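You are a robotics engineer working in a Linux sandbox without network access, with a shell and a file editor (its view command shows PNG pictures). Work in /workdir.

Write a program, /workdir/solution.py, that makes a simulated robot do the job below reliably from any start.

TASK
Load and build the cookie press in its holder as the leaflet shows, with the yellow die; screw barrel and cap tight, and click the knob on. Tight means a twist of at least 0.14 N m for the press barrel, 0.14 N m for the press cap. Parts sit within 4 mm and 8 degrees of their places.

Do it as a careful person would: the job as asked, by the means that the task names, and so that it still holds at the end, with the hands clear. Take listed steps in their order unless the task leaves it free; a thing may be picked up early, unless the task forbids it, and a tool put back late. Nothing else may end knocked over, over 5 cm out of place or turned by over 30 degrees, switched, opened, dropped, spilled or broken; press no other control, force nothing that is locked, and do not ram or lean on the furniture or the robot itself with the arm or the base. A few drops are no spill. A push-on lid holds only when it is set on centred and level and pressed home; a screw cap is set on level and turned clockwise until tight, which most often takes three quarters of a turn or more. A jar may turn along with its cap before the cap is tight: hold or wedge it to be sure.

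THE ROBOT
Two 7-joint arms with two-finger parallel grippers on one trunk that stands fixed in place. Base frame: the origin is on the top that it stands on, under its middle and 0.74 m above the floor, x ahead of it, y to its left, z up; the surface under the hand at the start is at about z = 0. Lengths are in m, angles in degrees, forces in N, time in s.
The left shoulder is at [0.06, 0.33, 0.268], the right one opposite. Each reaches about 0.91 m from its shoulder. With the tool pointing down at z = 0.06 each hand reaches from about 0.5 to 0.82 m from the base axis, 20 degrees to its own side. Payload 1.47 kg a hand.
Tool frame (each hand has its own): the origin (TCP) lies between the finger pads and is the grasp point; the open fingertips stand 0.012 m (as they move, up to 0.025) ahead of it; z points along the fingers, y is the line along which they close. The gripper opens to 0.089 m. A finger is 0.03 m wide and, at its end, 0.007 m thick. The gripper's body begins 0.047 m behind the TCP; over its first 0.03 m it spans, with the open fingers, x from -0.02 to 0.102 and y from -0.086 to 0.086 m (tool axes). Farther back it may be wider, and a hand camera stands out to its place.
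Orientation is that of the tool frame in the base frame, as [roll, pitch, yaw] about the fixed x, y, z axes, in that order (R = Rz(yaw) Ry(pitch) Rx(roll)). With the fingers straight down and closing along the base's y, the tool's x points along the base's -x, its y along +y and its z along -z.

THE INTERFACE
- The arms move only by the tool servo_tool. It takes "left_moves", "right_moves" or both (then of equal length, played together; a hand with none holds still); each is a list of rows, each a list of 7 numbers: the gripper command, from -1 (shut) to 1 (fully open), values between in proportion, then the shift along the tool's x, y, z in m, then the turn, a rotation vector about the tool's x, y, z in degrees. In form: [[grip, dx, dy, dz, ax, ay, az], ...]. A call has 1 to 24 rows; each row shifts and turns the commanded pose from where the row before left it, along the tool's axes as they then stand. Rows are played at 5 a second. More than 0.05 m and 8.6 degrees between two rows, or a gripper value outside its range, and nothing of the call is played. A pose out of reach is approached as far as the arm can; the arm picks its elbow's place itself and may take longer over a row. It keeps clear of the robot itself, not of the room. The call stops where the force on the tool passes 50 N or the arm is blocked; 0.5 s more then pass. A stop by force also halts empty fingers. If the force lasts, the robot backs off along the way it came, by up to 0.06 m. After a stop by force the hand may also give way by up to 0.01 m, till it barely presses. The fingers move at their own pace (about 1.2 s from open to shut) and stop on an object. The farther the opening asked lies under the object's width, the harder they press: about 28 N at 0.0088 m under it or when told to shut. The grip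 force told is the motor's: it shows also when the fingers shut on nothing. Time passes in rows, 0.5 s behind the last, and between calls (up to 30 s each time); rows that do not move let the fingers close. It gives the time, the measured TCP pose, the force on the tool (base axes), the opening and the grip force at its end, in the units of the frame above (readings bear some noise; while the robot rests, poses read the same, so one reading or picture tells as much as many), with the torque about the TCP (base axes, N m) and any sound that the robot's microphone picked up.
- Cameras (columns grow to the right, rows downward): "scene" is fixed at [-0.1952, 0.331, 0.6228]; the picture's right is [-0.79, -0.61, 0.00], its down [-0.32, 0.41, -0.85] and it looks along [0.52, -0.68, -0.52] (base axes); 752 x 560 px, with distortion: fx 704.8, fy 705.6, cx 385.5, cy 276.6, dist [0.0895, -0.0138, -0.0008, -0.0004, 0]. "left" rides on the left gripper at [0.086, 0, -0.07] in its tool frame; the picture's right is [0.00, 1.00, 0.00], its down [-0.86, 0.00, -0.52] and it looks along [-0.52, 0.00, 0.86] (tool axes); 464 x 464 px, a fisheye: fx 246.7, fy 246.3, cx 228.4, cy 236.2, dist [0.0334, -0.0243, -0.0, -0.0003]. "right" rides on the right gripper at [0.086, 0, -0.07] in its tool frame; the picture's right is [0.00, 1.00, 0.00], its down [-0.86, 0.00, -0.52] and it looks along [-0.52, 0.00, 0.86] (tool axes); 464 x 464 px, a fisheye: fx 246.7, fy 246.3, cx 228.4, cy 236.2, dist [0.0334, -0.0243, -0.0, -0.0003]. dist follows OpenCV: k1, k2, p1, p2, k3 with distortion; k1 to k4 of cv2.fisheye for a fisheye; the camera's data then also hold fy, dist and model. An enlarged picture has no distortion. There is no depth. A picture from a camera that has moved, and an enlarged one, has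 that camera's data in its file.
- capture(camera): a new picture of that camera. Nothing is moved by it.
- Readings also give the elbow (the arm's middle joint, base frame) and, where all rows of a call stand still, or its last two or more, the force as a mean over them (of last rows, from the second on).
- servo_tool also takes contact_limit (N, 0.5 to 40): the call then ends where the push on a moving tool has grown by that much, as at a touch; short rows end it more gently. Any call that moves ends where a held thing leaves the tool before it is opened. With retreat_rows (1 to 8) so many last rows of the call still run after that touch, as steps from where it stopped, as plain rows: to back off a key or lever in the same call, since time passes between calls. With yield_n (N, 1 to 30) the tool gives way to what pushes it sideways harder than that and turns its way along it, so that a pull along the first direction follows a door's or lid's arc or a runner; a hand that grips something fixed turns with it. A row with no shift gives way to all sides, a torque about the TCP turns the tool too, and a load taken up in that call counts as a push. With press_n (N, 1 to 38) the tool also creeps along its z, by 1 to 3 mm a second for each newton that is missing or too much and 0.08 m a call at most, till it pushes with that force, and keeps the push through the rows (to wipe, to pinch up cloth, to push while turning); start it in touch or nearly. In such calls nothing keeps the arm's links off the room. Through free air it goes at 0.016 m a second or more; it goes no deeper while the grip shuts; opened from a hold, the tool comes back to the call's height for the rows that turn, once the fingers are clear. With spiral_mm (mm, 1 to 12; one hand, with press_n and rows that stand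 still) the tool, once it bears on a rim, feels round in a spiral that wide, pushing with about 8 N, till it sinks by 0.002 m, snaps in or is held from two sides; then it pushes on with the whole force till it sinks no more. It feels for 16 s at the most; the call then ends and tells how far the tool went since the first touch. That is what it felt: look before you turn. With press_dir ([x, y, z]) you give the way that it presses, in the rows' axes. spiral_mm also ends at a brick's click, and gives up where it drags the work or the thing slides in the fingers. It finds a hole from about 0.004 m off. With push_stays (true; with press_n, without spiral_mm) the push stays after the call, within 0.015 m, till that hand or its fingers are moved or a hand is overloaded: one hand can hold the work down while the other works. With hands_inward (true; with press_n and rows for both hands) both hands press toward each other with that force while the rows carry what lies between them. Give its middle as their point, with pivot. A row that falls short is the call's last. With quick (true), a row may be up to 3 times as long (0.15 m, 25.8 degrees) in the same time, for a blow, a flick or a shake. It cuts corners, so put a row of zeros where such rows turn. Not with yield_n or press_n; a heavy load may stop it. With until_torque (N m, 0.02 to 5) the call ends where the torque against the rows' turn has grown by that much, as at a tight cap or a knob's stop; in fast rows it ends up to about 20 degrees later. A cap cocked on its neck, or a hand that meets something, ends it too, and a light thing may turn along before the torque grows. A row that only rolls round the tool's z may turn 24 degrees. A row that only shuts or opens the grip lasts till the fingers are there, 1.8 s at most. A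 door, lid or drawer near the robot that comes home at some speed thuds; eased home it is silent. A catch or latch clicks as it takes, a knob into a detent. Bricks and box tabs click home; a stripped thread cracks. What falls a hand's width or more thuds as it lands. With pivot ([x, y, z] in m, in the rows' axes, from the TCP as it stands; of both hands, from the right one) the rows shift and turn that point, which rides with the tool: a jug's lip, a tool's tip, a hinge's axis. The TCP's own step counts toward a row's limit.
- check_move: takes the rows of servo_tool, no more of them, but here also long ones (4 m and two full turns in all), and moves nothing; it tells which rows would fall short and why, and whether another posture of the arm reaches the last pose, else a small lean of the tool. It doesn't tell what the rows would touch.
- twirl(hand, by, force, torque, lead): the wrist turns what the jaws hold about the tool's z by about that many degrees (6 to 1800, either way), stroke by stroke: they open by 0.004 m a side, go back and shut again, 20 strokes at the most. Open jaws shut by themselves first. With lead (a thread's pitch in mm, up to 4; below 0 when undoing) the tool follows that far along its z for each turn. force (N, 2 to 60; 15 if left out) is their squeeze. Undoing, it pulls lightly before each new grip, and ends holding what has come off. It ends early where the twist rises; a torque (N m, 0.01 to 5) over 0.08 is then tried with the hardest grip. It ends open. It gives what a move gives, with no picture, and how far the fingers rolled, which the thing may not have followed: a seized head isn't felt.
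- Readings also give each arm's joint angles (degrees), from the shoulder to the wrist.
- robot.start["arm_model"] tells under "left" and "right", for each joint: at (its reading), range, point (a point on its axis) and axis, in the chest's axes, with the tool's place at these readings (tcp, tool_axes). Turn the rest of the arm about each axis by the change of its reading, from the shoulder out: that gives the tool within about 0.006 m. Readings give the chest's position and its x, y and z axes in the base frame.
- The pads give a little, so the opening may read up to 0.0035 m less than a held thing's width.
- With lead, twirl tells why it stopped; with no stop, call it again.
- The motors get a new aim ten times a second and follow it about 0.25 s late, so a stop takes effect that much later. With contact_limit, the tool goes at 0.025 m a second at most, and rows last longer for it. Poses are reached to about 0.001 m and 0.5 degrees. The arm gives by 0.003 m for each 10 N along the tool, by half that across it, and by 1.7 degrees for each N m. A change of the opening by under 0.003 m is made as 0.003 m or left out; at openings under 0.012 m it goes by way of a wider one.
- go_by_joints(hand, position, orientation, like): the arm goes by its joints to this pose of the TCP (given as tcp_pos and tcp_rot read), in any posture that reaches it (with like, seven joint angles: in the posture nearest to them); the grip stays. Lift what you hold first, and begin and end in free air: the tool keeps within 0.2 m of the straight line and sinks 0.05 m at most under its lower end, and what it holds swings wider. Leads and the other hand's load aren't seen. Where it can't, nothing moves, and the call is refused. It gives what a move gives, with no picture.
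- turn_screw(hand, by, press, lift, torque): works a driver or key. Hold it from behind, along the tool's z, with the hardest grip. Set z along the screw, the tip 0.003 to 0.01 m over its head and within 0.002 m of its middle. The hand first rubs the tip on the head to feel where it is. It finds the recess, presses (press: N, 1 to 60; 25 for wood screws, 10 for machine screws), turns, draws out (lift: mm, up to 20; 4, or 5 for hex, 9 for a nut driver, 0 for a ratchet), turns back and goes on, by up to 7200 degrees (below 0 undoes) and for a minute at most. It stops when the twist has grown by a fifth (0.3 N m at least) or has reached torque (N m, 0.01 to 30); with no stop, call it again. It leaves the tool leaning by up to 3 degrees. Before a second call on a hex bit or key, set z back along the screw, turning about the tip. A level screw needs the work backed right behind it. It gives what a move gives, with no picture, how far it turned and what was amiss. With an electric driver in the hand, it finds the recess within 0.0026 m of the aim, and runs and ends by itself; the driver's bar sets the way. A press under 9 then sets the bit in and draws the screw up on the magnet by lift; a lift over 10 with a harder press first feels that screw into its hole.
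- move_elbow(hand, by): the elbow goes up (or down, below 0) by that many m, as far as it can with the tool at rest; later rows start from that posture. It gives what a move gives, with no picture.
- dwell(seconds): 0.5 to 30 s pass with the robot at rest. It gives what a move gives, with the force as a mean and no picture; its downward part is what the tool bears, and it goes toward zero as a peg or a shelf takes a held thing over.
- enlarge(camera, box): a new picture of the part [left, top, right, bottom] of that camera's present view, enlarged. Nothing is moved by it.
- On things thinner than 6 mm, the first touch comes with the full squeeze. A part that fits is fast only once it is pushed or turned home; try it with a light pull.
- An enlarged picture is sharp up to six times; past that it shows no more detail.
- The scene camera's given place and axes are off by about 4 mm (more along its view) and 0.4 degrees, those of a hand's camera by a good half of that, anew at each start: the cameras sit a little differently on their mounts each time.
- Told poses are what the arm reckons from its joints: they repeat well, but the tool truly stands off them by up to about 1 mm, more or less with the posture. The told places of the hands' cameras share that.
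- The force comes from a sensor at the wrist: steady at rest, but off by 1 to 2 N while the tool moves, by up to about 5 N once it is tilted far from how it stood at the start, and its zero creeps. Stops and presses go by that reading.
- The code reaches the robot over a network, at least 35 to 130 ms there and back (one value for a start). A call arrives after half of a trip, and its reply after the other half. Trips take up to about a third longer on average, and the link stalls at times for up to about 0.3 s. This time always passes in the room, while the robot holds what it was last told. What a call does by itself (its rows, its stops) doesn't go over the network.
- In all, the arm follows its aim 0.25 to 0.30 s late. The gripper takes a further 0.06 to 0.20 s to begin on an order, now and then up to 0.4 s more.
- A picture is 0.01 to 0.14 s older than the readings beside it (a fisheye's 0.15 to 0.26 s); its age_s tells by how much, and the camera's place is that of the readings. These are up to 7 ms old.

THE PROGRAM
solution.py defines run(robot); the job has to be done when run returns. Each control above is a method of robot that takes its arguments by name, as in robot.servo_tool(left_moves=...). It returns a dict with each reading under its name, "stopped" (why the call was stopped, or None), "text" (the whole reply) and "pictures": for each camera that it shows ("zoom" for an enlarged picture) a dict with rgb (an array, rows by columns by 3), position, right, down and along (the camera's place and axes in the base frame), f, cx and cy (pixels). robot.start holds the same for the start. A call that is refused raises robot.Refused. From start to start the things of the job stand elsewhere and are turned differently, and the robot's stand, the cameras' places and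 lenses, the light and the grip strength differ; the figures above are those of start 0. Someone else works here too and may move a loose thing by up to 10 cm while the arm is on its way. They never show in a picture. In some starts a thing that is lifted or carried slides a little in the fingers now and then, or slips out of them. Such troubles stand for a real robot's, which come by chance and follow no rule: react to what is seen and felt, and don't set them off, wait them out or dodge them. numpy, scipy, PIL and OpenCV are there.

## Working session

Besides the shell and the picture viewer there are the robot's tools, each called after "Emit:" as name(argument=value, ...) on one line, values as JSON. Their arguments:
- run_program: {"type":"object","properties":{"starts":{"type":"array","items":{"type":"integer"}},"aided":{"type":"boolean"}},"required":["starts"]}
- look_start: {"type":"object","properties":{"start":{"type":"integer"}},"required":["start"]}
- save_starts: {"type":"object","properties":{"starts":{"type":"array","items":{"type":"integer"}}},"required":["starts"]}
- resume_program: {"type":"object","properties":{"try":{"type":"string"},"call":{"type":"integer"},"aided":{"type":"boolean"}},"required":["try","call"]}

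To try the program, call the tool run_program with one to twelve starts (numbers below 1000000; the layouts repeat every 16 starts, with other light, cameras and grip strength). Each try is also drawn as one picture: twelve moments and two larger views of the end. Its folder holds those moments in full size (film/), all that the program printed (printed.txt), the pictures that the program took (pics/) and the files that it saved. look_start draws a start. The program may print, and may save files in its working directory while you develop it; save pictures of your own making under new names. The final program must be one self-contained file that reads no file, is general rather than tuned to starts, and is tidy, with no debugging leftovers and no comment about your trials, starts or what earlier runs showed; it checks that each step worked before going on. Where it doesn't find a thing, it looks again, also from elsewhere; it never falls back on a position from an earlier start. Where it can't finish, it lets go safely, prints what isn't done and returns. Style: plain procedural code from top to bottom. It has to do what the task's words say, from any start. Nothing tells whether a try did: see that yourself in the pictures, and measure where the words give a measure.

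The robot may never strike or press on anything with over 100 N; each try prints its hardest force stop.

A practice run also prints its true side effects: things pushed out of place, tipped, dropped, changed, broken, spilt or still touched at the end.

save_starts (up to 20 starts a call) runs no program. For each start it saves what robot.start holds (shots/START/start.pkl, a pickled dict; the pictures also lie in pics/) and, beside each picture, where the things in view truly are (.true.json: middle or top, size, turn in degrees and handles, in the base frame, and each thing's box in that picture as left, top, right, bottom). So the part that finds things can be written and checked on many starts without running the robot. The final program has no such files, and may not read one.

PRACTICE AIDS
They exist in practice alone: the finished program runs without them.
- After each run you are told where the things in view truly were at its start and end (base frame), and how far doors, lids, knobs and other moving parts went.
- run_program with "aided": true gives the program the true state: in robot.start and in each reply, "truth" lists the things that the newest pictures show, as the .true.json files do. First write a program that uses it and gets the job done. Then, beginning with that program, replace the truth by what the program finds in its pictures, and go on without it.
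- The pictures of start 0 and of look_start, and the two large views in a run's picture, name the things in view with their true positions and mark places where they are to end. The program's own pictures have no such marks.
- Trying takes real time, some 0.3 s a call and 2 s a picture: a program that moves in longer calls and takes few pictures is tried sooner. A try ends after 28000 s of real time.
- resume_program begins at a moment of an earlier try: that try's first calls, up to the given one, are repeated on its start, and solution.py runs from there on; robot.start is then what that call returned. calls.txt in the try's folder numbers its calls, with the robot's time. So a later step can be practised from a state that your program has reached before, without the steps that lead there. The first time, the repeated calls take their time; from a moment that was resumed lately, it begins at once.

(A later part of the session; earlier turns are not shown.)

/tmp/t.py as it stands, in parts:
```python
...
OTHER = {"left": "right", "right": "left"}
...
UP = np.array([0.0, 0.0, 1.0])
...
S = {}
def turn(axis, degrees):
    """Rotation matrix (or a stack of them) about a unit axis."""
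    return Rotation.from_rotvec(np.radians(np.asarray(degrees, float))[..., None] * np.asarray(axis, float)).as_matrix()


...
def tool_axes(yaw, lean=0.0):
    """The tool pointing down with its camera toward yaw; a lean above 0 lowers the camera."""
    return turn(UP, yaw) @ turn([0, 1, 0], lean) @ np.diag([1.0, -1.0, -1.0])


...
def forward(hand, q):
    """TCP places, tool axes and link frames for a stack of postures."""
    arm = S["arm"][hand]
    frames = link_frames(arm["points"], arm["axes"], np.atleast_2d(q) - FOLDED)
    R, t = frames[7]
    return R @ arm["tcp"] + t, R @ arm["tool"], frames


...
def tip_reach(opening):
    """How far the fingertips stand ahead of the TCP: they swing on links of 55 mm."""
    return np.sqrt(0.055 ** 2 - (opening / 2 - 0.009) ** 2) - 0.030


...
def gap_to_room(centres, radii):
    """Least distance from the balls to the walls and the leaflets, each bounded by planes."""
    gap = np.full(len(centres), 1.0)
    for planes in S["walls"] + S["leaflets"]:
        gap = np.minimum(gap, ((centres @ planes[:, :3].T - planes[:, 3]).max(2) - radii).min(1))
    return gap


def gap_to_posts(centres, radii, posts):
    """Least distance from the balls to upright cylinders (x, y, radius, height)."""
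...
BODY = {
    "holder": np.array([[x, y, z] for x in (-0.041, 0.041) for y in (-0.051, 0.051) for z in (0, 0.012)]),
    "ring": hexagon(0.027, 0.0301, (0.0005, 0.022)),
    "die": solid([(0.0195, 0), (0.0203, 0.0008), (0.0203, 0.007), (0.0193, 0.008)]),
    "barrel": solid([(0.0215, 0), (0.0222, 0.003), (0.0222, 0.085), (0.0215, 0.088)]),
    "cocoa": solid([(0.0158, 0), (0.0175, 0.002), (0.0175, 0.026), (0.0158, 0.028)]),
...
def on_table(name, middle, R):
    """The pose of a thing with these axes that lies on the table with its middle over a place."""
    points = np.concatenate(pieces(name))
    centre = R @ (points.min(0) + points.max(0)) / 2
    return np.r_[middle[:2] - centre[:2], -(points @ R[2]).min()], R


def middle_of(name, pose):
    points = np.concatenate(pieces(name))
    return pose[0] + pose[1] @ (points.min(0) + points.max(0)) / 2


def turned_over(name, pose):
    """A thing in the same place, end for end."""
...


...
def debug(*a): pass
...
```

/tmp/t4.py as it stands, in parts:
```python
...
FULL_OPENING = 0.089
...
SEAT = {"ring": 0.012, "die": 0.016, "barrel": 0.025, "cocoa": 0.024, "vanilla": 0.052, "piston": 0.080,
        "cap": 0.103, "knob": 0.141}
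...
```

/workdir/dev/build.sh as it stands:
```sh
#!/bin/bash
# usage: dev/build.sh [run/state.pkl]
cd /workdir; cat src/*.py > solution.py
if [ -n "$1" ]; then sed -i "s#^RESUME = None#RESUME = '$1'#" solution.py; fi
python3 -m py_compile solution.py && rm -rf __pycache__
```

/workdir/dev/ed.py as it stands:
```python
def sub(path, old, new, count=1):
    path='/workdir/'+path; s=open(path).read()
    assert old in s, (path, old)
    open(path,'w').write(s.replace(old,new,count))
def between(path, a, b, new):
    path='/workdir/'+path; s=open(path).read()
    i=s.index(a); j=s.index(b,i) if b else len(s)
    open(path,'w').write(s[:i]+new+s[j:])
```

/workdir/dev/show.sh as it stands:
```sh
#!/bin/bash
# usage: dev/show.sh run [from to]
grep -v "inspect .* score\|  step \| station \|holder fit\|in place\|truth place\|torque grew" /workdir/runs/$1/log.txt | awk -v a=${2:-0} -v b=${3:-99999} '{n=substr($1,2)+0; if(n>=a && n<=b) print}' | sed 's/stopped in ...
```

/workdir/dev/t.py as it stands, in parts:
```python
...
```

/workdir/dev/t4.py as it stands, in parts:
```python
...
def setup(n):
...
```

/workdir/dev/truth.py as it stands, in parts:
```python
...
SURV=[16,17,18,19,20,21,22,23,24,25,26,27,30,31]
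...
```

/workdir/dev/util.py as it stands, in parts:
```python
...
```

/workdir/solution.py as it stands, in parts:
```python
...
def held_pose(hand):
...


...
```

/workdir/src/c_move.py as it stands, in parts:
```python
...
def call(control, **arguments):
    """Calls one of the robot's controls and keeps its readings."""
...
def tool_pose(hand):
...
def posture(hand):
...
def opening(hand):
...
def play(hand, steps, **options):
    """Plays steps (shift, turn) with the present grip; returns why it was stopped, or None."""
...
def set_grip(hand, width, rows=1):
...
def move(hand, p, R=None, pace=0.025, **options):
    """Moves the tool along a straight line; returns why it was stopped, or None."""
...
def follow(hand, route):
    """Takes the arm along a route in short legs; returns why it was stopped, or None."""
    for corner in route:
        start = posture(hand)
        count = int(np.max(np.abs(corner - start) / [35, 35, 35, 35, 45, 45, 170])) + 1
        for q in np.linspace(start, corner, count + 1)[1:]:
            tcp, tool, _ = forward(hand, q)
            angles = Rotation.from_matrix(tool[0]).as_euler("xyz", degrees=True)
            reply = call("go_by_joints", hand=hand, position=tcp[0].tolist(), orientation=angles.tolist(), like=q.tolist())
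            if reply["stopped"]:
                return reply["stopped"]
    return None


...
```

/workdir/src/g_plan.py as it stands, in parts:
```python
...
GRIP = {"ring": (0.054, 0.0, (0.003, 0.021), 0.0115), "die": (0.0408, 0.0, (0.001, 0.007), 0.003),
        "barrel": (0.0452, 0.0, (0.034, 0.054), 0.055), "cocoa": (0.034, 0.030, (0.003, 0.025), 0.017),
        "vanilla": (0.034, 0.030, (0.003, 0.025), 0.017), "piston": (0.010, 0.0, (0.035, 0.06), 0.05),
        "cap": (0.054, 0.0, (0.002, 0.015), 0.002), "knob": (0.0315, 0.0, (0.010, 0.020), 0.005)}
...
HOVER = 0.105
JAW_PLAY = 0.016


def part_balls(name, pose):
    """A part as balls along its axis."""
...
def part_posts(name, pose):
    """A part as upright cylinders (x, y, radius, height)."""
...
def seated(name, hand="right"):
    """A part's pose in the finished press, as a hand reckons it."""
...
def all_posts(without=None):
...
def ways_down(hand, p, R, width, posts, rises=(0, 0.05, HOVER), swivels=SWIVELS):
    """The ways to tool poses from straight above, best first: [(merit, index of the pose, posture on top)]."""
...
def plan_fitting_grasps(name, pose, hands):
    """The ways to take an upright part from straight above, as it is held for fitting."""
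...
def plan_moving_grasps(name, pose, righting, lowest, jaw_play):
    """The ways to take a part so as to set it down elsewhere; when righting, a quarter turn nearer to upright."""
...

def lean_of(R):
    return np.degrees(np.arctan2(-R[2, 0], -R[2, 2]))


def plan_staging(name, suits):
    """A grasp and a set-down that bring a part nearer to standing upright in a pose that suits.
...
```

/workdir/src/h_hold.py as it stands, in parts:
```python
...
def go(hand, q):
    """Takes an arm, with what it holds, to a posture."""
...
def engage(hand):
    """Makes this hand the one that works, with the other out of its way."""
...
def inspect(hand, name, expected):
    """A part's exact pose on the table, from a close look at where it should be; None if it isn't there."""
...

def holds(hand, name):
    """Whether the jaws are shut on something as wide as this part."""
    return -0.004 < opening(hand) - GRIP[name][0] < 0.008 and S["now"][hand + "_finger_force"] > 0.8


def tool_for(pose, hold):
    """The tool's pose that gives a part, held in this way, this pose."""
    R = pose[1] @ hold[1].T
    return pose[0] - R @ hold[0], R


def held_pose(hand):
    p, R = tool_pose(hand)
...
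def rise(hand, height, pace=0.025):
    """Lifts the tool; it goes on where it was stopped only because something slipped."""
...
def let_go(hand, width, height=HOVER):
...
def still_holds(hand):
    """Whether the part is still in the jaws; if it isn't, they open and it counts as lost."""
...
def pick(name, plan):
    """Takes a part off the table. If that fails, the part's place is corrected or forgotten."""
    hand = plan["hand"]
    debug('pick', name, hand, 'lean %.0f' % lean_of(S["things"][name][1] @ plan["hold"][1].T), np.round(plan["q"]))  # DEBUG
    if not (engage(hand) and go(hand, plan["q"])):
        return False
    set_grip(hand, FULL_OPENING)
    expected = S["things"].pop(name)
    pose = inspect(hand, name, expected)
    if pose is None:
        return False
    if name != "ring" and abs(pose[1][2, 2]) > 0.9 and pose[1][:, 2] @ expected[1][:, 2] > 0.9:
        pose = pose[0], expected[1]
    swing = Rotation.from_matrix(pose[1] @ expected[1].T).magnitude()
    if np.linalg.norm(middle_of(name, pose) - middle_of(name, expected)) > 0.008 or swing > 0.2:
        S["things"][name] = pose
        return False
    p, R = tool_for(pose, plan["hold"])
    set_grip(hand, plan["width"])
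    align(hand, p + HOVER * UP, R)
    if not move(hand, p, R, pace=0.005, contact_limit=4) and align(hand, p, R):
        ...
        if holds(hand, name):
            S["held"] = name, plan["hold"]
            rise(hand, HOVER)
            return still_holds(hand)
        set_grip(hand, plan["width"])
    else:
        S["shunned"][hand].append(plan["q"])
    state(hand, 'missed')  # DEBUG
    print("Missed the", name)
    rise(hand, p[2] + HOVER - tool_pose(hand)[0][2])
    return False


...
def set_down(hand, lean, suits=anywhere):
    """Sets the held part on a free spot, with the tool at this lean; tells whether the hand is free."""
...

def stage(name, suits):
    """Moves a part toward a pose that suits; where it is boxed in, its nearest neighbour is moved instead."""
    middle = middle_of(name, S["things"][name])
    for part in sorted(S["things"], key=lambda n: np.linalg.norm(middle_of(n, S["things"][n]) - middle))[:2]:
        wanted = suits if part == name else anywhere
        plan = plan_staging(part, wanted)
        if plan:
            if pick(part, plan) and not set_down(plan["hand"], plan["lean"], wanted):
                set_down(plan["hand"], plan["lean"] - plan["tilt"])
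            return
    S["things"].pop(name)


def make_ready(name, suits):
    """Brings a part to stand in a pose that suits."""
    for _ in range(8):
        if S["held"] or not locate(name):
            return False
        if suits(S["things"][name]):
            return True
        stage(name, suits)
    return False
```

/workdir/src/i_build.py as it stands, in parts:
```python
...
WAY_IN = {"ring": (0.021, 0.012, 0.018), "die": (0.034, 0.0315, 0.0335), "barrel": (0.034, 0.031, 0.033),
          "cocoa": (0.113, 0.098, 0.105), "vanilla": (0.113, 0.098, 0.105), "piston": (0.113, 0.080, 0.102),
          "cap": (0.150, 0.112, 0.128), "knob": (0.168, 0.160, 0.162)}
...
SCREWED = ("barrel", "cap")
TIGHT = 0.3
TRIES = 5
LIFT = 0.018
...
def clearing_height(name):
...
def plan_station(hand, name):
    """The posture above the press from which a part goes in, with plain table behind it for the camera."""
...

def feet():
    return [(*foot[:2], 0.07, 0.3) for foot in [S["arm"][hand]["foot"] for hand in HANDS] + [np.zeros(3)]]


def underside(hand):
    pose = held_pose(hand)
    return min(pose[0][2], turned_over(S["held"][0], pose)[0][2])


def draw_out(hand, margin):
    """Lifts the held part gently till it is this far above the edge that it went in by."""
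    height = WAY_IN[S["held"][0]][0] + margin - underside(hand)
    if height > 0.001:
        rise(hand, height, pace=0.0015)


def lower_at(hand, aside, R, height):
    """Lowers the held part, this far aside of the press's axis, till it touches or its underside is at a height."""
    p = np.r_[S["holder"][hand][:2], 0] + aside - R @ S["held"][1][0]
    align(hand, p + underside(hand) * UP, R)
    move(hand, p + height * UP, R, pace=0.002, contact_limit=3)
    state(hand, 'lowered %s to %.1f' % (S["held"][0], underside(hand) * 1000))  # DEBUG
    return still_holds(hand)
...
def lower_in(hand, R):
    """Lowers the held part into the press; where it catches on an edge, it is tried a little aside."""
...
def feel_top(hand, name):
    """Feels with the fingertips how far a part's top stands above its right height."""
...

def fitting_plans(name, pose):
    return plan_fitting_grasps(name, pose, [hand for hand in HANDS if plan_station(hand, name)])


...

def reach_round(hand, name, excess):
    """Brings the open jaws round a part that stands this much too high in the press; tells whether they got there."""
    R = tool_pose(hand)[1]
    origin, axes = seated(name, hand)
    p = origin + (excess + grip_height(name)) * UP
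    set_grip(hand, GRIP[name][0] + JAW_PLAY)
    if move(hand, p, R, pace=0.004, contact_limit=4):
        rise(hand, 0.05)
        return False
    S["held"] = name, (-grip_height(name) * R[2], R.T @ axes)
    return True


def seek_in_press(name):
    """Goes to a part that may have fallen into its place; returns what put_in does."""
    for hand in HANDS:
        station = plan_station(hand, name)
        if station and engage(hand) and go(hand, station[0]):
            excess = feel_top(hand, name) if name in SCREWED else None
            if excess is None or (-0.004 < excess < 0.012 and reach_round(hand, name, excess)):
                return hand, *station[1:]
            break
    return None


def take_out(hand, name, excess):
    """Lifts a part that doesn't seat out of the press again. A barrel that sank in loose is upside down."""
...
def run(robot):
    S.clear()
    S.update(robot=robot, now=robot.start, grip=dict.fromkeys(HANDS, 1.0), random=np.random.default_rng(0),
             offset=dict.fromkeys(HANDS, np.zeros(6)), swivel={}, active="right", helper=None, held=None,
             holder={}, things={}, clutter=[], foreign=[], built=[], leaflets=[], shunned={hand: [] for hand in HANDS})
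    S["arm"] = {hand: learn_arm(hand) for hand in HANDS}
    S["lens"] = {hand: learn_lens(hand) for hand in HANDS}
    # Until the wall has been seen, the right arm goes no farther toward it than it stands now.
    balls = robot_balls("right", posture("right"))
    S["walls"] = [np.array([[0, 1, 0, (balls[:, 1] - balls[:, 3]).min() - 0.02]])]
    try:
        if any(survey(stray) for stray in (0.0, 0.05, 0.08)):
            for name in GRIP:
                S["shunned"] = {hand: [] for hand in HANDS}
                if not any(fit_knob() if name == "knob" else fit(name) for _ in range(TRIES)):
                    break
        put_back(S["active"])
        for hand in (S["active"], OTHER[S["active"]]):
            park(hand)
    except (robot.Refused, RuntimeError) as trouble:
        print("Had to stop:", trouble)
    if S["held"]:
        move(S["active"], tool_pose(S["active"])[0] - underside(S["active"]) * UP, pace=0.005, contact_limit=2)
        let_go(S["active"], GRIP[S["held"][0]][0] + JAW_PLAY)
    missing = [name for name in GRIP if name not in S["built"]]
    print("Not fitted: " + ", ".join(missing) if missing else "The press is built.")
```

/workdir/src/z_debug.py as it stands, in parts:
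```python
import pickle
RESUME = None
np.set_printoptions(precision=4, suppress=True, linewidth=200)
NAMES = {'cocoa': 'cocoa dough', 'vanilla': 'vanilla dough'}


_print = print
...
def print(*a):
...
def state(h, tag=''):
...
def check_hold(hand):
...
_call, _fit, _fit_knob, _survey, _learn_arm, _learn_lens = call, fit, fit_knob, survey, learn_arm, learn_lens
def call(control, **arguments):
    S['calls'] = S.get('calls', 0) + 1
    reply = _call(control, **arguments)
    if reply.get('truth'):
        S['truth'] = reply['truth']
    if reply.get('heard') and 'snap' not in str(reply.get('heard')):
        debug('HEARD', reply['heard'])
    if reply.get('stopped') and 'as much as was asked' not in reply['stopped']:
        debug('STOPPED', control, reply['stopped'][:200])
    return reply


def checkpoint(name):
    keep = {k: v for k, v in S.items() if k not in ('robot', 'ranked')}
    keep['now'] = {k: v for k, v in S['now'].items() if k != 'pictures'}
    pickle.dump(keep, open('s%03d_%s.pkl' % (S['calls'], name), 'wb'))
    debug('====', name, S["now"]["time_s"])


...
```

View /workdir/v/a.png

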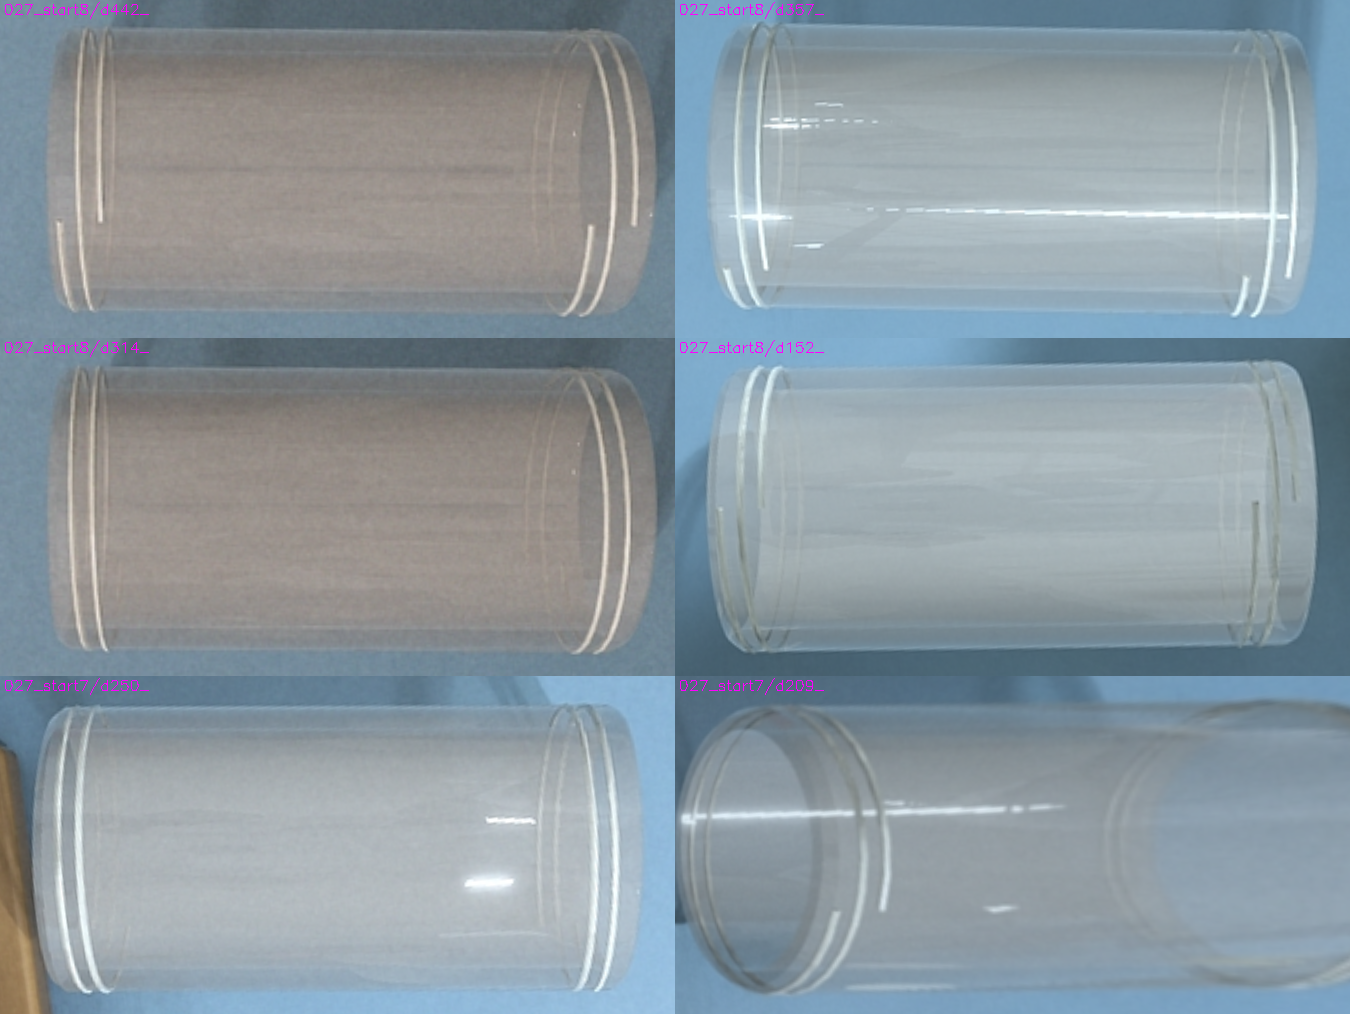

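```bash
cd /workdir && W=150 dev/show.sh 027_start8 145 640 | grep -v "truth inspect" | uniq -f1 | head -80
```

```text
[148] ==== barrel 227.7
[148] pick barrel left lean -45 [ 54.  26.   0. 102. -15.  95. 163.]
[163] gripped l [0.3417, 0.0568, 0.0297] yaw 98.9 F [-0.4, 0.1, -0.3] Tz -0.04 w 0.0451 27.5  
[167]    truth hold barrel error [ 0.3 -0.2 -0.9] tilt 180 yaw 40.0 true slide [-0.7 -0.3 -0.6]
[169] set down -0.2 l [0.3056, -0.3052, 0.0516] yaw 40.1 F [0.0, -0.1, 0.0] Tz 0.01 w 0.0451 27.0 STOP15 
[171] pick barrel left lean -0 [ 57.  52.  26.  51. -20.  81.  72.]
[186] gripped l [0.2992, -0.3096, 0.078] yaw -5.0 F [-0.3, -0.2, 0.1] Tz 0.0 w 0.0449 27.1  
[190]    truth hold barrel error [-0.6  0.2  8.6] tilt 179 yaw 47.0 true slide [0.6 0.2 8.6]
[196] lowered barrel to 31.3 l [0.2279, -0.1898, 0.1096] yaw 0.3 F [0.0, -0.6, 0.5] Tz 0.01 w 0.0449 26.7 STOP17 
[203] stroke 31.1 l [0.2281, -0.1897, 0.1094] yaw -179.9 F [-0.2, 0.2, 2.7] Tz 0.0 w 0.0449 27.1  
[211] stroke 30.0 l [0.2278, -0.1894, 0.1083] yaw 180.0 F [-0.9, 1.0, 4.1] Tz 0.02 w 0.0449 26.6  
[219] stroke 29.6 l [0.2281, -0.1903, 0.1079] yaw -180.0 F [0.2, 1.4, 3.9] Tz 0.04 w 0.0449 27.0  
[227] stroke 29.1 l [0.2272, -0.1898, 0.1074] yaw 179.7 F [-0.6, -0.1, 2.7] Tz 0.01 w 0.0449 27.5  
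[235] stroke 29.1 l [0.228, -0.1896, 0.1074] yaw -179.8 F [0.1, 1.2, 4.7] Tz 0.03 w 0.0449 26.5  
[243] stroke 26.8 l [0.2276, -0.1901, 0.1051] yaw 179.8 F [0.5, -1.2, 4.0] Tz 0.02 w 0.0449 26.8  
[251] stroke 25.2 l [0.2279, -0.1896, 0.1035] yaw 180.0 F [1.3, 1.4, 2.6] Tz 0.02 w 0.0449 27.4  
[259] stroke 23.8 l [0.2281, -0.1897, 0.1021] yaw -179.7 F [-0.1, -0.2, 3.4] Tz 0.03 w 0.0449 27.3  
[267] stroke 22.4 l [0.2281, -0.1904, 0.1007] yaw 180.0 F [0.5, -1.6, 3.8] Tz 0.03 w 0.0449 27.1  
[272] felt barrel -2.6 l [0.2275, -0.1901, 0.1345] yaw 180.0 F [-0.4, -0.4, 0.6] Tz 0.01 w 0.0379 0.0 STOP21 
[273] PRINT The barrel doesn't seat; taking it out again
[281]    truth hold barrel error [-0.1  0.   0.7] tilt 179 yaw -132.0 true slide [-0.1 -0.   0.7]
[283] set down 1.0 l [0.3008, -0.3103, 0.0794] yaw 180.0 F [-0.4, -0.1, 1.2] Tz 0.0 w 0.0449 27.4 STOP15 
[285] ==== barrel 478.1
[285] pick barrel left lean 45 [56. 51. -1. 63. 47. 77. 70.]
[297] gripped l [0.3075, -0.3078, 0.0517] yaw 30.4 F [0.2, 0.1, 0.3] Tz -0.01 w 0.0451 27.4  
[301]    truth hold barrel error [ 0.3 -0.2 -0.5] tilt 90 yaw 169.0 true slide [ 0.2  0.3 -0.5]
[303] set down -0.3 l [0.3009, -0.3028, 0.0297] yaw -99.7 F [-0.1, -0.3, 0.6] Tz 0.01 w 0.0451 26.8 STOP15 
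[305] pick barrel right lean -38 [ -26.  -34.   -2.  167.   39.   65. -130.]
[325] gripped r [0.3, -0.3181, 0.0316] yaw 80.1 F [-1.0, 0.3, 0.1] Tz -0.08 w 0.0451 27.0  
[327] STOPPED go_by_joints stopped (right hand): the held thing left the tool; the commanded pose is now the measured one
[328] PRINT The barrel has slipped out
[328] PRINT Looking for the barrel
[353] things vanilla 246 -48 1; cap 29 -126 1; piston 211 -297 1; cocoa 366 -119 1; knob 287 -490 1; barrel 322 -294 0;
[353] pick barrel left lean -45 [  60.   35.   -3.   94.   63.   47. -106.]
[368] gripped l [0.326, -0.2871, 0.03] yaw -122.6 F [0.1, -0.3, 0.1] Tz -0.02 w 0.0451 26.7  
[372]    truth hold barrel error [ 0.8 -0.2 -0.6] tilt 179 yaw 18.0 true slide [-0.6 -0.8 -0.2]
[374] set down -0.5 l [0.3043, -0.3035, 0.0513] yaw 60.5 F [-0.3, -0.2, 0.2] Tz 0.04 w 0.0451 26.8 STOP15 
[376] pick barrel left lean -0 [ 57.  52.  26.  51. -20.  81.  77.]
[391] gripped l [0.3, -0.3101, 0.078] yaw -0.4 F [-0.7, -0.5, 0.4] Tz 0.0 w 0.0451 26.9  
[395]    truth hold barrel error [ 0.5  0.5 -0.2] tilt 180 yaw 18.0 true slide [-0.5  0.5 -0.2]
[401] lowered barrel to 26.7 l [0.2281, -0.1894, 0.105] yaw 0.3 F [-0.6, -0.3, -0.2] Tz 0.01 w 0.0451 27.3  
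[401] PRINT The barrel's thread doesn't take; turning it end for end
[406]    truth hold barrel error [-0.2  0.2 -0.3] tilt 180 yaw 18.0 true slide [ 0.2  0.2 -0.3]
[408] set down -0.4 l [0.3006, -0.3106, 0.0779] yaw 0.0 F [0.0, -0.4, 0.9] Tz 0.01 w 0.0451 27.4 STOP15 
[410] ==== barrel 693.1
[410] pick barrel left lean 45 [56. 51. -1. 63. 47. 77. 70.]
[425] gripped l [0.3065, -0.307, 0.0514] yaw 30.0 F [-0.1, -0.4, 0.4] Tz 0.0 w 0.0449 26.7  
[429]    truth hold barrel error [-0.2  0.3 -0.8] tilt 90 yaw 172.0 true slide [ 0.7 -0.2 -0.4]
[431] set down -0.4 l [0.3023, -0.3017, 0.0296] yaw -100.2 F [0.0, -0.1, 0.4] Tz 0.03 w 0.0449 27.0 STOP16 
[433] pick barrel right lean -38 [ -26.  -34.   -2.  167.   39.   65. -130.]
[450] gripped r [0.2958, -0.3156, 0.032] yaw 80.7 F [-0.6, 1.0, 0.1] Tz -0.08 w 0.0451 27.2  
[454]    truth hold barrel error [ 0.9 -0.2 -0.1] tilt 0 yaw 99.0 true slide [-0.  -0.9 -0.1]
[456] set down -0.0 r [0.3018, -0.3004, 0.0513] yaw 80.0 F [0.2, -0.1, 0.4] Tz -0.06 w 0.0451 27.4 STOP15 
[458] pick barrel right lean -0 [  5. -47.   0. 162.   0.  65. -30.]
[473] gripped r [0.2988, -0.3099, 0.0784] yaw 35.2 F [0.3, 0.7, 0.2] Tz -0.01 w 0.0449 27.1  
[476]    truth hold barrel error [ 0.3 -0.2 -0.2] tilt 0 yaw -131.0 true slide [ 0.3  0.1 -0.2]
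[482] lowered barrel to 30.7 r [0.2278, -0.1893, 0.109] yaw 164.9 F [-0.1, 0.0, 0.6] Tz -0.02 w 0.0449 27.2 STOP17 
[489] stroke 29.6 r [0.2278, -0.1897, 0.1079] yaw 5.0 F [3.1, -1.8, 3.5] Tz 0.02 w 0.0449 27.3  
[497] stroke 26.6 r [0.2282, -0.1896, 0.1049] yaw 4.8 F [2.9, -2.8, 6.4] Tz 0.02 w 0.0449 27.8  
[505] stroke 24.5 r [0.2284, -0.1899, 0.1028] yaw 4.8 F [2.7, 1.0, 2.5] Tz 0.01 w 0.0449 27.7  
[513] stroke 22.3 r [0.2281, -0.1896, 0.1006] yaw 4.8 F [3.3, -2.5, 3.8] Tz 0.0 w 0.0449 27.3  
[518] stroke 20.7 r [0.2276, -0.1887, 0.099] yaw 95.1 F [0.7, 0.2, 0.5] Tz -0.02 w 0.0449 27.3 STOP9torqu 
[531] felt barrel 0.2 r [0.2275, -0.1897, 0.1373] yaw 79.1 F [0.2, 0.1, 0.6] Tz -0.01 w 0.0379 0.1 STOP20 
[532] ==== cocoa 890.2
[532] pick cocoa right lean -0 [ 35. -12.  -0. 144.   0.  48. -55.]
[547] gripped r [0.365, -0.119, 0.0409] yaw 90.1 F [0.1, 0.3, 0.9] Tz 0.0 w 0.0307 3.5  
[551]    truth hold cocoa error [ 0.2 -0.6 -0.3] tilt 0 yaw 156.0 true slide [ 0.6  0.1 -0.3]
[557] lowered cocoa to 98.3 r [0.2271, -0.1887, 0.1397] yaw 120.1 F [-0.2, 0.5, -0.4] Tz 0.0 w 0.0307 2.6  
[562] ==== vanilla 928.3
[562] pick vanilla right lean -0 [ 56. -19.  -0. 151.   0.  49. -49.]
[578] gripped r [0.2467, -0.0476, 0.042] yaw 105.0 F [0.2, 0.5, -0.1] Tz -0.01 w 0.0295 0.0  
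[579] missed r [0.2467, -0.0476, 0.042] yaw 105.0 F [0.1, 0.6, -0.2] Tz -0.01 w 0.0497 0.1  
[579] PRINT Missed the vanilla
[580] ==== vanilla 950.6
[580] PRINT Looking for the vanilla
[605] things cap 29 -126 1; piston 211 -297 1; knob 287 -490 1; vanilla 171 -105 1;
[605] pick vanilla left lean -0 [  76.    2.    0.  129.    0.   49. -134.]
[620] gripped l [0.1715, -0.1049, 0.0421] yaw 150.1 F [-0.9, 0.0, 1.3] Tz 0.02 w 0.0307 3.3  
[623]    truth hold vanilla error [0.  0.5 1.1] tilt 0 yaw -122.0 true slide [ 0.4 -0.3  1.1]
[629] lowered vanilla to 96.7 l [0.227, -0.1896, 0.1381] yaw -135.0 F [-0.5, 0.1, 0.4] Tz 0.03 w 0.0307 1.9  
```

```bash
cd /workdir && cp -r src src_027 && python3 - <<'EOF'
exec(open('/workdir/dev/ed.py').read())
# dough
sub('src/g_plan.py','"cocoa": (0.034, 0.030,','"cocoa": (0.034, 0.032,')
sub('src/g_plan.py','"vanilla": (0.034, 0.030,','"vanilla": (0.034, 0.032,')
between('src/h_hold.py','def holds(hand, name):','def tool_for(','''def holds(hand, name):
    """Whether the jaws are shut on something as wide as this part. The light grip on dough may take some readings to show."""
    for _ in range(8):
        if not -0.006 < opening(hand) - GRIP[name][0] < 0.008:
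            break
        if S["now"][hand + "_finger_force"] > 0.35:
            return True
        call("dwell", seconds=0.5)
    return False


''')
# slow carry
sub('src/c_move.py','''    """Takes the arm along a route in short legs; returns why it was stopped, or None."""
    for corner in route:
        start = posture(hand)
        count = int(np.max(np.abs(corner - start) / [35, 35, 35, 35, 45, 45, 170])) + 1
''','''    """Takes the arm along a route in short legs, shorter with a load; returns why it was stopped, or None."""
    for corner in route:
        start = posture(hand)
        length = np.linalg.norm(np.diff(forward(hand, np.linspace(start, corner, 8))[0], axis=0), axis=1).sum()
        count = int(max(*np.abs(corner - start) / [35, 35, 35, 35, 45, 45, 170], length / 0.07 if S["held"] else 0)) + 1
''')
sub('src/c_move.py','''            reply = call("go_by_joints", hand=hand, position=tcp[0].tolist(), orientation=angles.tolist(), like=q.tolist())
''','''            t0, p0, q0 = S["now"]["time_s"], tool_pose(hand)[0], posture(hand)  # DEBUG
            reply = call("go_by_joints", hand=hand, position=tcp[0].tolist(), orientation=angles.tolist(), like=q.tolist())
            debug('  leg %.0f mm %.0f deg %.2f s' % (np.linalg.norm(tcp[0] - p0) * 1000, np.abs(q - q0).max(), reply["time_s"] - t0)) if S["held"] else 0  # DEBUG
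''')
# drag
sub('src/g_plan.py','''def lean_of(R):''','''def feet():
    return [(*foot[:2], 0.07, 0.3) for foot in [S["arm"][hand]["foot"] for hand in HANDS] + [np.zeros(3)]]


def plan_drag(name):
    """A way to draw a part toward open table with the shut fingertips on its top: (hand, posture, p, R, shift)."""
    pose, posts = S["things"][name], all_posts(without=name)
    balls, body = part_balls(name, pose), BODY[name] @ pose[1].T + pose[0]
    shifts = DRAG * turn(UP, np.arange(0.0, 360, 15))[:, :, 0]
    room = sum(np.minimum(gap_to_posts(moved, balls[:, 3], posts + feet()), gap_to_room(moved, balls[:, 3])).clip(-1, 0.04)
               for moved in (balls[:, :3] + share * shifts[:, None] for share in (0.5, 1, 1.5)))
    shift = shifts[np.argmax(room - 0.1 * np.linalg.norm(body.mean(0) + shifts - seated(name)[0], axis=1))]
    leans = np.repeat([0.0, -20, 20, -40], 24)
    R = np.array([tool_axes(15.0 * k, lean) for k, lean in enumerate(leans)])
    tips = tip_reach(0.0) * R[:, :, 2] + 0.015 * np.sign(leans)[:, None] * R[:, :, 0]
    p = np.r_[body.mean(0)[:2], body[:, 2].max()] - tips
    plans = [(merit - 2e-4 * abs(leans[k]), hand, q, p[k], R[k], shift)
             for hand in HANDS for merit, k, q in ways_down(hand, p, R, 0.0, posts, (0, 0.04, 0.08))]
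    return max(plans, key=lambda plan: plan[0])[1:] if plans else None


def lean_of(R):''')
sub('src/g_plan.py','JAW_PLAY = 0.016\n','JAW_PLAY = 0.016\nDRAG = 0.04\n')
between('src/i_build.py','def feet():','def underside(','')
between('src/h_hold.py','def stage(name, suits):','def make_ready(','''def drag(name):
    """Draws a part that can't be taken where it lies a little way into the open; its place is then forgotten."""
    plan = plan_drag(name)
    if plan:
        print("Drawing the", name, "into the open")
        hand, q, p, R, shift = plan
        set_grip(hand, 0.0)
        if engage(hand) and go(hand, q):
            move(hand, p - 0.01 * UP, R, pace=0.004, contact_limit=2)
            state(hand, 'drag from %s %.1f' % (np.round(shift, 3), (tool_pose(hand)[0] - p)[2] * 1000))  # DEBUG
            play(hand, [np.r_[R.T @ shift / 10, 0, 0, 0]] * 10, press_n=3, press_dir=(-R[2]).tolist())
            state(hand, 'dragged %.1f' % ((tool_pose(hand)[0] - p)[2] * 1000))  # DEBUG
            rise(hand, 0.08)
    S["things"].pop(name)


def stage(name, suits):
    """Moves a part toward a pose that suits; where it is boxed in, a close neighbour is moved or the part is dragged."""
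    balls = part_balls(name, S["things"][name])
    gaps = {part: gap_to_posts(balls[None, :, :3], balls[:, 3], part_posts(part, pose))[0] for part, pose in S["things"].items()}
    for part in sorted((part for part in gaps if gaps[part] < 0.025), key=lambda part: (part != name, gaps[part])):
        wanted = suits if part == name else anywhere
        plan = plan_staging(part, wanted)
        if plan:
            if pick(part, plan) and not set_down(plan["hand"], plan["lean"], wanted):
                set_down(plan["hand"], plan["lean"] - plan["tilt"])
            return
    drag(name)


''')
sub('src/h_hold.py','''        if suits(S["things"][name]):
            return True
        stage(name, suits)
''','''        failed = np.linalg.norm(np.reshape(S["failed"], (-1, 3)) - middle_of(name, S["things"][name]), axis=1) < 0.015
        if failed.sum() >= 2:
            S["failed"] = []
            drag(name)
        elif suits(S["things"][name]):
            return True
        else:
            stage(name, suits)
''')
sub('src/h_hold.py','''    pose = inspect(hand, name, expected)
    if pose is None:
        return False
''','''    pose = inspect(hand, name, expected)
    if pose is None:
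        S["failed"].append(middle_of(name, expected))
        return False
''')
sub('src/h_hold.py','''    print("Missed the", name)
''','''    print("Missed the", name)
    S["failed"].append(middle_of(name, pose))
''')
sub('src/i_build.py','foreign=[], built=[],','foreign=[], failed=[], built=[],')
sub('src/i_build.py','''                S["shunned"] = {hand: [] for hand in HANDS}
''','''                S["shunned"], S["failed"] = {hand: [] for hand in HANDS}, []
''')
# slanted barrel
between('src/i_build.py','def fitting_plans(name, pose):','def reach_round(','''def plan_slanted(name, pose):
    """A way to take a lying part with a leaning hand and stand it straight into the press, in a list."""
    low, tried = WAY_IN[name][1], set()
    for plan in plan_moving_grasps(name, pose, True, 0.002, JAW_PLAY):
        hand, lean = plan["hand"], lean_of(pose[1] @ plan["hold"][1].T)
        if (hand, round(lean)) not in tried:
            tried.add((hand, round(lean)))
            R = np.array([tool_axes(yaw, lean + plan["tilt"]) for yaw in np.arange(0.0, 360, 15)])
            p = np.r_[S["holder"][hand][:2], low] - R @ plan["hold"][0]
            ways = ways_down(hand, p, R, plan["width"], all_posts(name), (0, 0.04, clearing_height(name) - low))
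            if ways:
                _, k, q = max(ways, key=lambda way: way[0] - 4e-5 * np.abs(way[2] - plan["q"]).sum())
                return [dict(plan, lean=lean, station=(q, R[k], 0))]
    return []


def fitting_plans(name, pose):
    """The ways to take a part in this pose and bring it into the press, best first."""
    if name == "barrel" and abs(pose[1][2, 2]) < 0.9:
        return plan_slanted(name, pose)
    stations = {hand: plan_station(hand, name) for hand in HANDS}
    plans = plan_fitting_grasps(name, pose, [hand for hand in HANDS if stations[hand]])
    return [dict(plan, lean=0.0, station=stations[plan["hand"]]) for plan in plans]


def put_back(hand, lean=0.0):
    """Sets down again a part that couldn't be fitted."""
    if still_holds(hand):
        draw_out(hand, 0.015)
        rise(hand, max(0.0, clearing_height(S["held"][0]) - underside(hand)))
        if not set_down(hand, lean):
            set_down(hand, lean_of(tool_pose(hand)[1]))


def put_in(name):
    """Fetches a part and lowers it into the press; returns the hand that is round it, its axes and its stroke, or None."""
    if not make_ready(name, lambda pose: fitting_plans(name, pose)):
        return None
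    plan = fitting_plans(name, S["things"][name])[0]
    hand, (q, R, stroke) = plan["hand"], plan["station"]
    if not pick(name, plan):
        return None
    if go(hand, q) and still_holds(hand):
        check_hold(hand)  # DEBUG
        if lower_in(hand, R):
            if name == "barrel" and underside(hand) < WAY_IN[name][1] - 0.0025:
                print("The barrel's thread doesn't take; turning it end for end")
                S["held"] = name, turned_over(name, S["held"][1])
            elif plan["tilt"]:
                let_go(hand, plan["width"])
                return seek_in_press(name)
            else:
                return hand, R, stroke
    put_back(hand, plan["lean"])
    return None


''')
sub('src/i_build.py','''    """Goes to a part that may have fallen into its place; returns what put_in does."""
    for hand in HANDS:
        station = plan_station(hand, name)
        if station and engage(hand) and go(hand, station[0]):
''','''    """Goes to a part that stands loose in the press, or may have fallen into it; returns what put_in does."""
    S["clutter"] = S["clutter"] + part_posts(name, seated(name))
    for hand in (S["active"], OTHER[S["active"]]):
        station = plan_station(hand, name)
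        if station and engage(hand) and go(hand, station[0]):
''')
EOF
grep -n "def seek_in_press" -A 14 src/i_build.py
```

```text
239:def seek_in_press(name):
240-    """Goes to a part that stands loose in the press, or may have fallen into it; returns what put_in does."""
241-    S["clutter"] = S["clutter"] + part_posts(name, seated(name))
242-    for hand in (S["active"], OTHER[S["active"]]):
243-        station = plan_station(hand, name)
244-        if station and engage(hand) and go(hand, station[0]):
245-            excess = feel_top(hand, name) if name in SCREWED else None
246-            if excess is None or (-0.004 < excess < 0.012 and reach_round(hand, name, excess)):
247-                return hand, *station[1:]
248-            break
249-    return None
250-
251-
252-def take_out(hand, name, excess):
253-    """Lifts a part that doesn't seat out of the press again. A barrel that sank in loose is upside down."""
```

```bash
cd /workdir && python3 - <<'EOF'
exec(open('/workdir/dev/ed.py').read())
between('src/i_build.py','def seek_in_press(name):','def take_out(','''def seek_in_press(name):
    """Goes to a part that stands loose in the press, or may have fallen into it; returns what put_in does."""
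    hand = S["active"] if plan_station(S["active"], name) else OTHER[S["active"]]
    station = plan_station(hand, name)
    S["built"].append(name)
    above = station and engage(hand) and go(hand, station[0])
    S["built"].pop()
    if above and name in SCREWED:
        excess = feel_top(hand, name)
        above = -0.004 < excess < 0.012 and reach_round(hand, name, excess)
    return (hand, *station[1:]) if above else None


''')
sub('src/i_build.py','TRIES = 5','TRIES = 8')
sub('src/z_debug.py','RESUME = None\n','RESUME = None\nDROPS = 0.0\nimport time as _time\n_dice = np.random.default_rng(int(_time.time() * 1000) % 100000)\n')
sub('src/z_debug.py','''    S['calls'] = S.get('calls', 0) + 1
    reply = _call(control, **arguments)
''','''    S['calls'] = S.get('calls', 0) + 1
    if DROPS and S.get('held') and control in ('servo_tool', 'go_by_joints'):
        if S.get('fuse') is None:
            S['fuse'] = int(_dice.integers(1, 11)) if _dice.random() < DROPS and S.get('dropped', 0) < 6 else 999
        S['fuse'] -= 1
        hand = S['active']
        if S['fuse'] == -1 and underside(hand) > 0.03 and not (S['held'][0] in SCREWED and abs(underside(hand) - SEAT[S['held'][0]]) < 0.012):
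            S['dropped'] = S.get('dropped', 0) + 1
            debug('INJECTED DROP', S['held'][0], np.round(middle_of(S['held'][0], held_pose(hand)) * 1000))
            g = min(1.0, 2 * (opening(hand) + 0.012) / FULL_OPENING - 1)
            a = _dice.normal(size=2) * 0.008
            S['robot'].servo_tool(**{hand + '_moves': [[g, a[0], a[1], 0, 0, 0, 0]] * 3 + [[S['grip'][hand], -a[0], -a[1], 0, 0, 0, 0]] * 3 + [[S['grip'][hand], 0, 0, 0, 0, 0, 0]]})
            S['calls'] += 1
    elif not S.get('held'):
        S['fuse'] = None
    reply = _call(control, **arguments)
''')
open('dev/build.sh','w').write('''#!/bin/bash
# usage: [DROPS=0.3] dev/build.sh [run/state.pkl]
cd /workdir; cat src/*.py > solution.py
if [ -n "$1" ]; then sed -i "s#^RESUME = None#RESUME = '$1'#" solution.py; fi
if [ -n "$DROPS" ]; then sed -i "s#^DROPS = 0.0#DROPS = $DROPS#" solution.py; fi
python3 -m py_compile solution.py && rm -rf __pycache__
''')
sub('dev/show.sh','inspect .* score','  leg \\|inspect .* score')
EOF
cat dev/t4.py
```

```text
exec(open('/workdir/dev/truth.py').read())
def setup(n):
    views=survey_fake(n); S.update(foreign=[],shunned={h:[] for h in HANDS}); find_room(views); views=[keep_to_worktop(v) for v in views]
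    P=find_things(list(BODY),views); h=P.pop('holder')
    S.update(things=P,built=[],clutter=[],helper=None,active='right',random=np.random.default_rng(0),headroom=0.095)
    S['holder']={k:np.r_[h[0][:2],heading(h[1][:,0])] for k in HANDS}
    S['clutter']=find_clutter(views); return views
if __name__=='__main__':
  ims=[]
  for n in SURV:
    views=setup(n); s='%d clutter %d: '%(n,len(S['clutter']))
    im=np.zeros(GRID.shape[:2]+(3,),np.uint8); im[S['worktop']]=(120,80,40); im[...,1]=np.nan_to_num(votes(views,'table'))*120
    for col,ps in (((255,255,255),all_posts()),((0,0,255),S['clutter'])):
        for x,y,r,h in ps: cv2.circle(im,(int((y+.75)/CELL),int((x+.08)/CELL)),int(r/CELL),col,1)
    for sp in free_spots('barrel'): cv2.circle(im,(int((sp[1]+.75)/CELL),int((sp[0]+.08)/CELL)),2,(0,255,255),-1)
    ims.append(im[::-1,::-1])
    t0=time.time()
    for name in GRIP:
        pl=plan_fitting_grasps(name,S['things'][name],HANDS)
        if pl: s+=' %s %s%.0f'%(name,pl[0]['hand'][0],pl[0]['merit']*1000)
        else:
            a=plan_staging(name,lambda p:bool(plan_fitting_grasps(name,p,HANDS)))
            if a is None: s+=' %s NONE'%name
            else: s+=' %s[%s%.0f l%.0f>%.0f w%.0f]'%(name.upper(),a['hand'][0],a['merit']*1000,lean_of(S['things'][name][1]@a['hold'][1].T),a['lean'],a['width']*1000)
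        S['things'].pop(name); S['built'].append(name)
    print(s,'%.1fs'%(time.time()-t0),flush=True)
  tile(ims[:9],3,'v/a.png')
```

```bash
cd /workdir && cat > dev/t13.py <<'EOF'
exec(open('/workdir/dev/t4.py').read().split("if __name__")[0])
for n in SURV:
    setup(n); S['swivel']={h:0 for h in HANDS}; S['held']=None; S['failed']=[]
    for name in ('ring','die'):
        S['things'].pop(name); S['built'].append(name)
    t0=time.time(); pl=fitting_plans('barrel',S['things']['barrel']); s=''
    if pl: p=pl[0]; s='%s lean %.0f tilt %.0f %s -> %s'%(p['hand'],p['lean'],p['tilt'],np.round(p['q']),np.round(p['station'][0]))
    d=plan_drag('barrel')
    print(n,s,'%.1fs'%(time.time()-t0),d and (d[0],round(lean_of(d[3])),np.round(d[4]*1000)),flush=True)
S['things']['barrel']=on_table('barrel',np.array([0.021,-0.072,0]),turn(UP,104.)@turn([1,0,0],90.))
d=plan_drag('barrel'); print(d and (d[0],round(lean_of(d[3])),np.round(d[4]*1000)))
EOF
cat src/[a-i]_*.py dev/t13.py > /tmp/t.py; timeout 550 python3 /tmp/t.py 2>&1 | tail -20
```

```text
16 right lean 38 tilt -90 [ 48.  45.  -0.  69. -16. 100. -25.] -> [ 41.  16.   0. 115. -15.  99. 166.] 0.6s ('left', 0, array([-28., -28.,   0.]))
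17  0.4s ('left', 0, array([-10., -39.,   0.]))
18 right lean -45 tilt 90 [   2.   -5.   -2.  147.   58.   56. -131.] -> [-16.  -6.  -1. 141.  29.  82.  29.] 0.5s ('left', 0, array([10., 39.,  0.]))
19 right lean -30 tilt 90 [ 27.  15. -28. 114.  -1.  81. 164.] -> [ 22.  22. -27. 114.  16. 107.   2.] 0.4s ('right', 0, array([-10., -39.,   0.]))
20  0.4s ('left', 0, array([ 35., -20.,   0.]))
21 right lean -45 tilt 90 [ 56.  21.   0. 110. -13.  93. 166.] -> [ 34.  12.   0. 118.  -8.  95.  -9.] 0.5s ('left', 0, array([-39., -10.,   0.]))
22 right lean -30 tilt 90 [ 47.  10. -28. 121.  -1.  80. 169.] -> [ 37.   9. -27. 131.  36.  95.  22.] 0.4s ('left', 0, array([-39., -10.,   0.]))
23  0.3s ('left', 0, array([-39.,  10.,   0.]))
24 right lean -45 tilt 90 [  43.    4.   -2.  138.   73.   41. -122.] -> [ 42.  -2.   0. 135.  -2.  92.  -2.] 0.5s ('left', 0, array([ 10., -39.,   0.]))
25 right lean 0 tilt 0 [ 38.   4.   0. 120.  -0.  56.  -7.] -> [ 28. -30.  -0. 153.  -0.  58. -17.] 1.8s ('left', 0, array([-10., -39.,   0.]))
26 right lean -30 tilt 90 [  41.   13.   -2.  117.   32.   64. -128.] -> [ 39.  17.  -0. 118.   8. 104.   7.] 0.5s ('left', 0, array([ -0., -40.,   0.]))
27 right lean -30 tilt 90 [  36.   21.   -1.  105.   24.   75. -141.] -> [ 38.  19.   0. 116.  -6. 105.  -5.] 0.5s ('left', 0, array([ 10., -39.,   0.]))
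30  0.4s ('left', 0, array([ 35., -20.,   0.]))
31 right lean 30 tilt -90 [ 37.  10.  -5. 125.  47.  37.  85.] -> [ 54.  13.   0. 125. -31.  96. 157.] 0.5s ('left', 0, array([-35., -20.,   0.]))
('right', 20, array([ 10., -39.,   0.]))
```

```bash
cd /workdir && dev/build.sh
```

```text
(no output)
```

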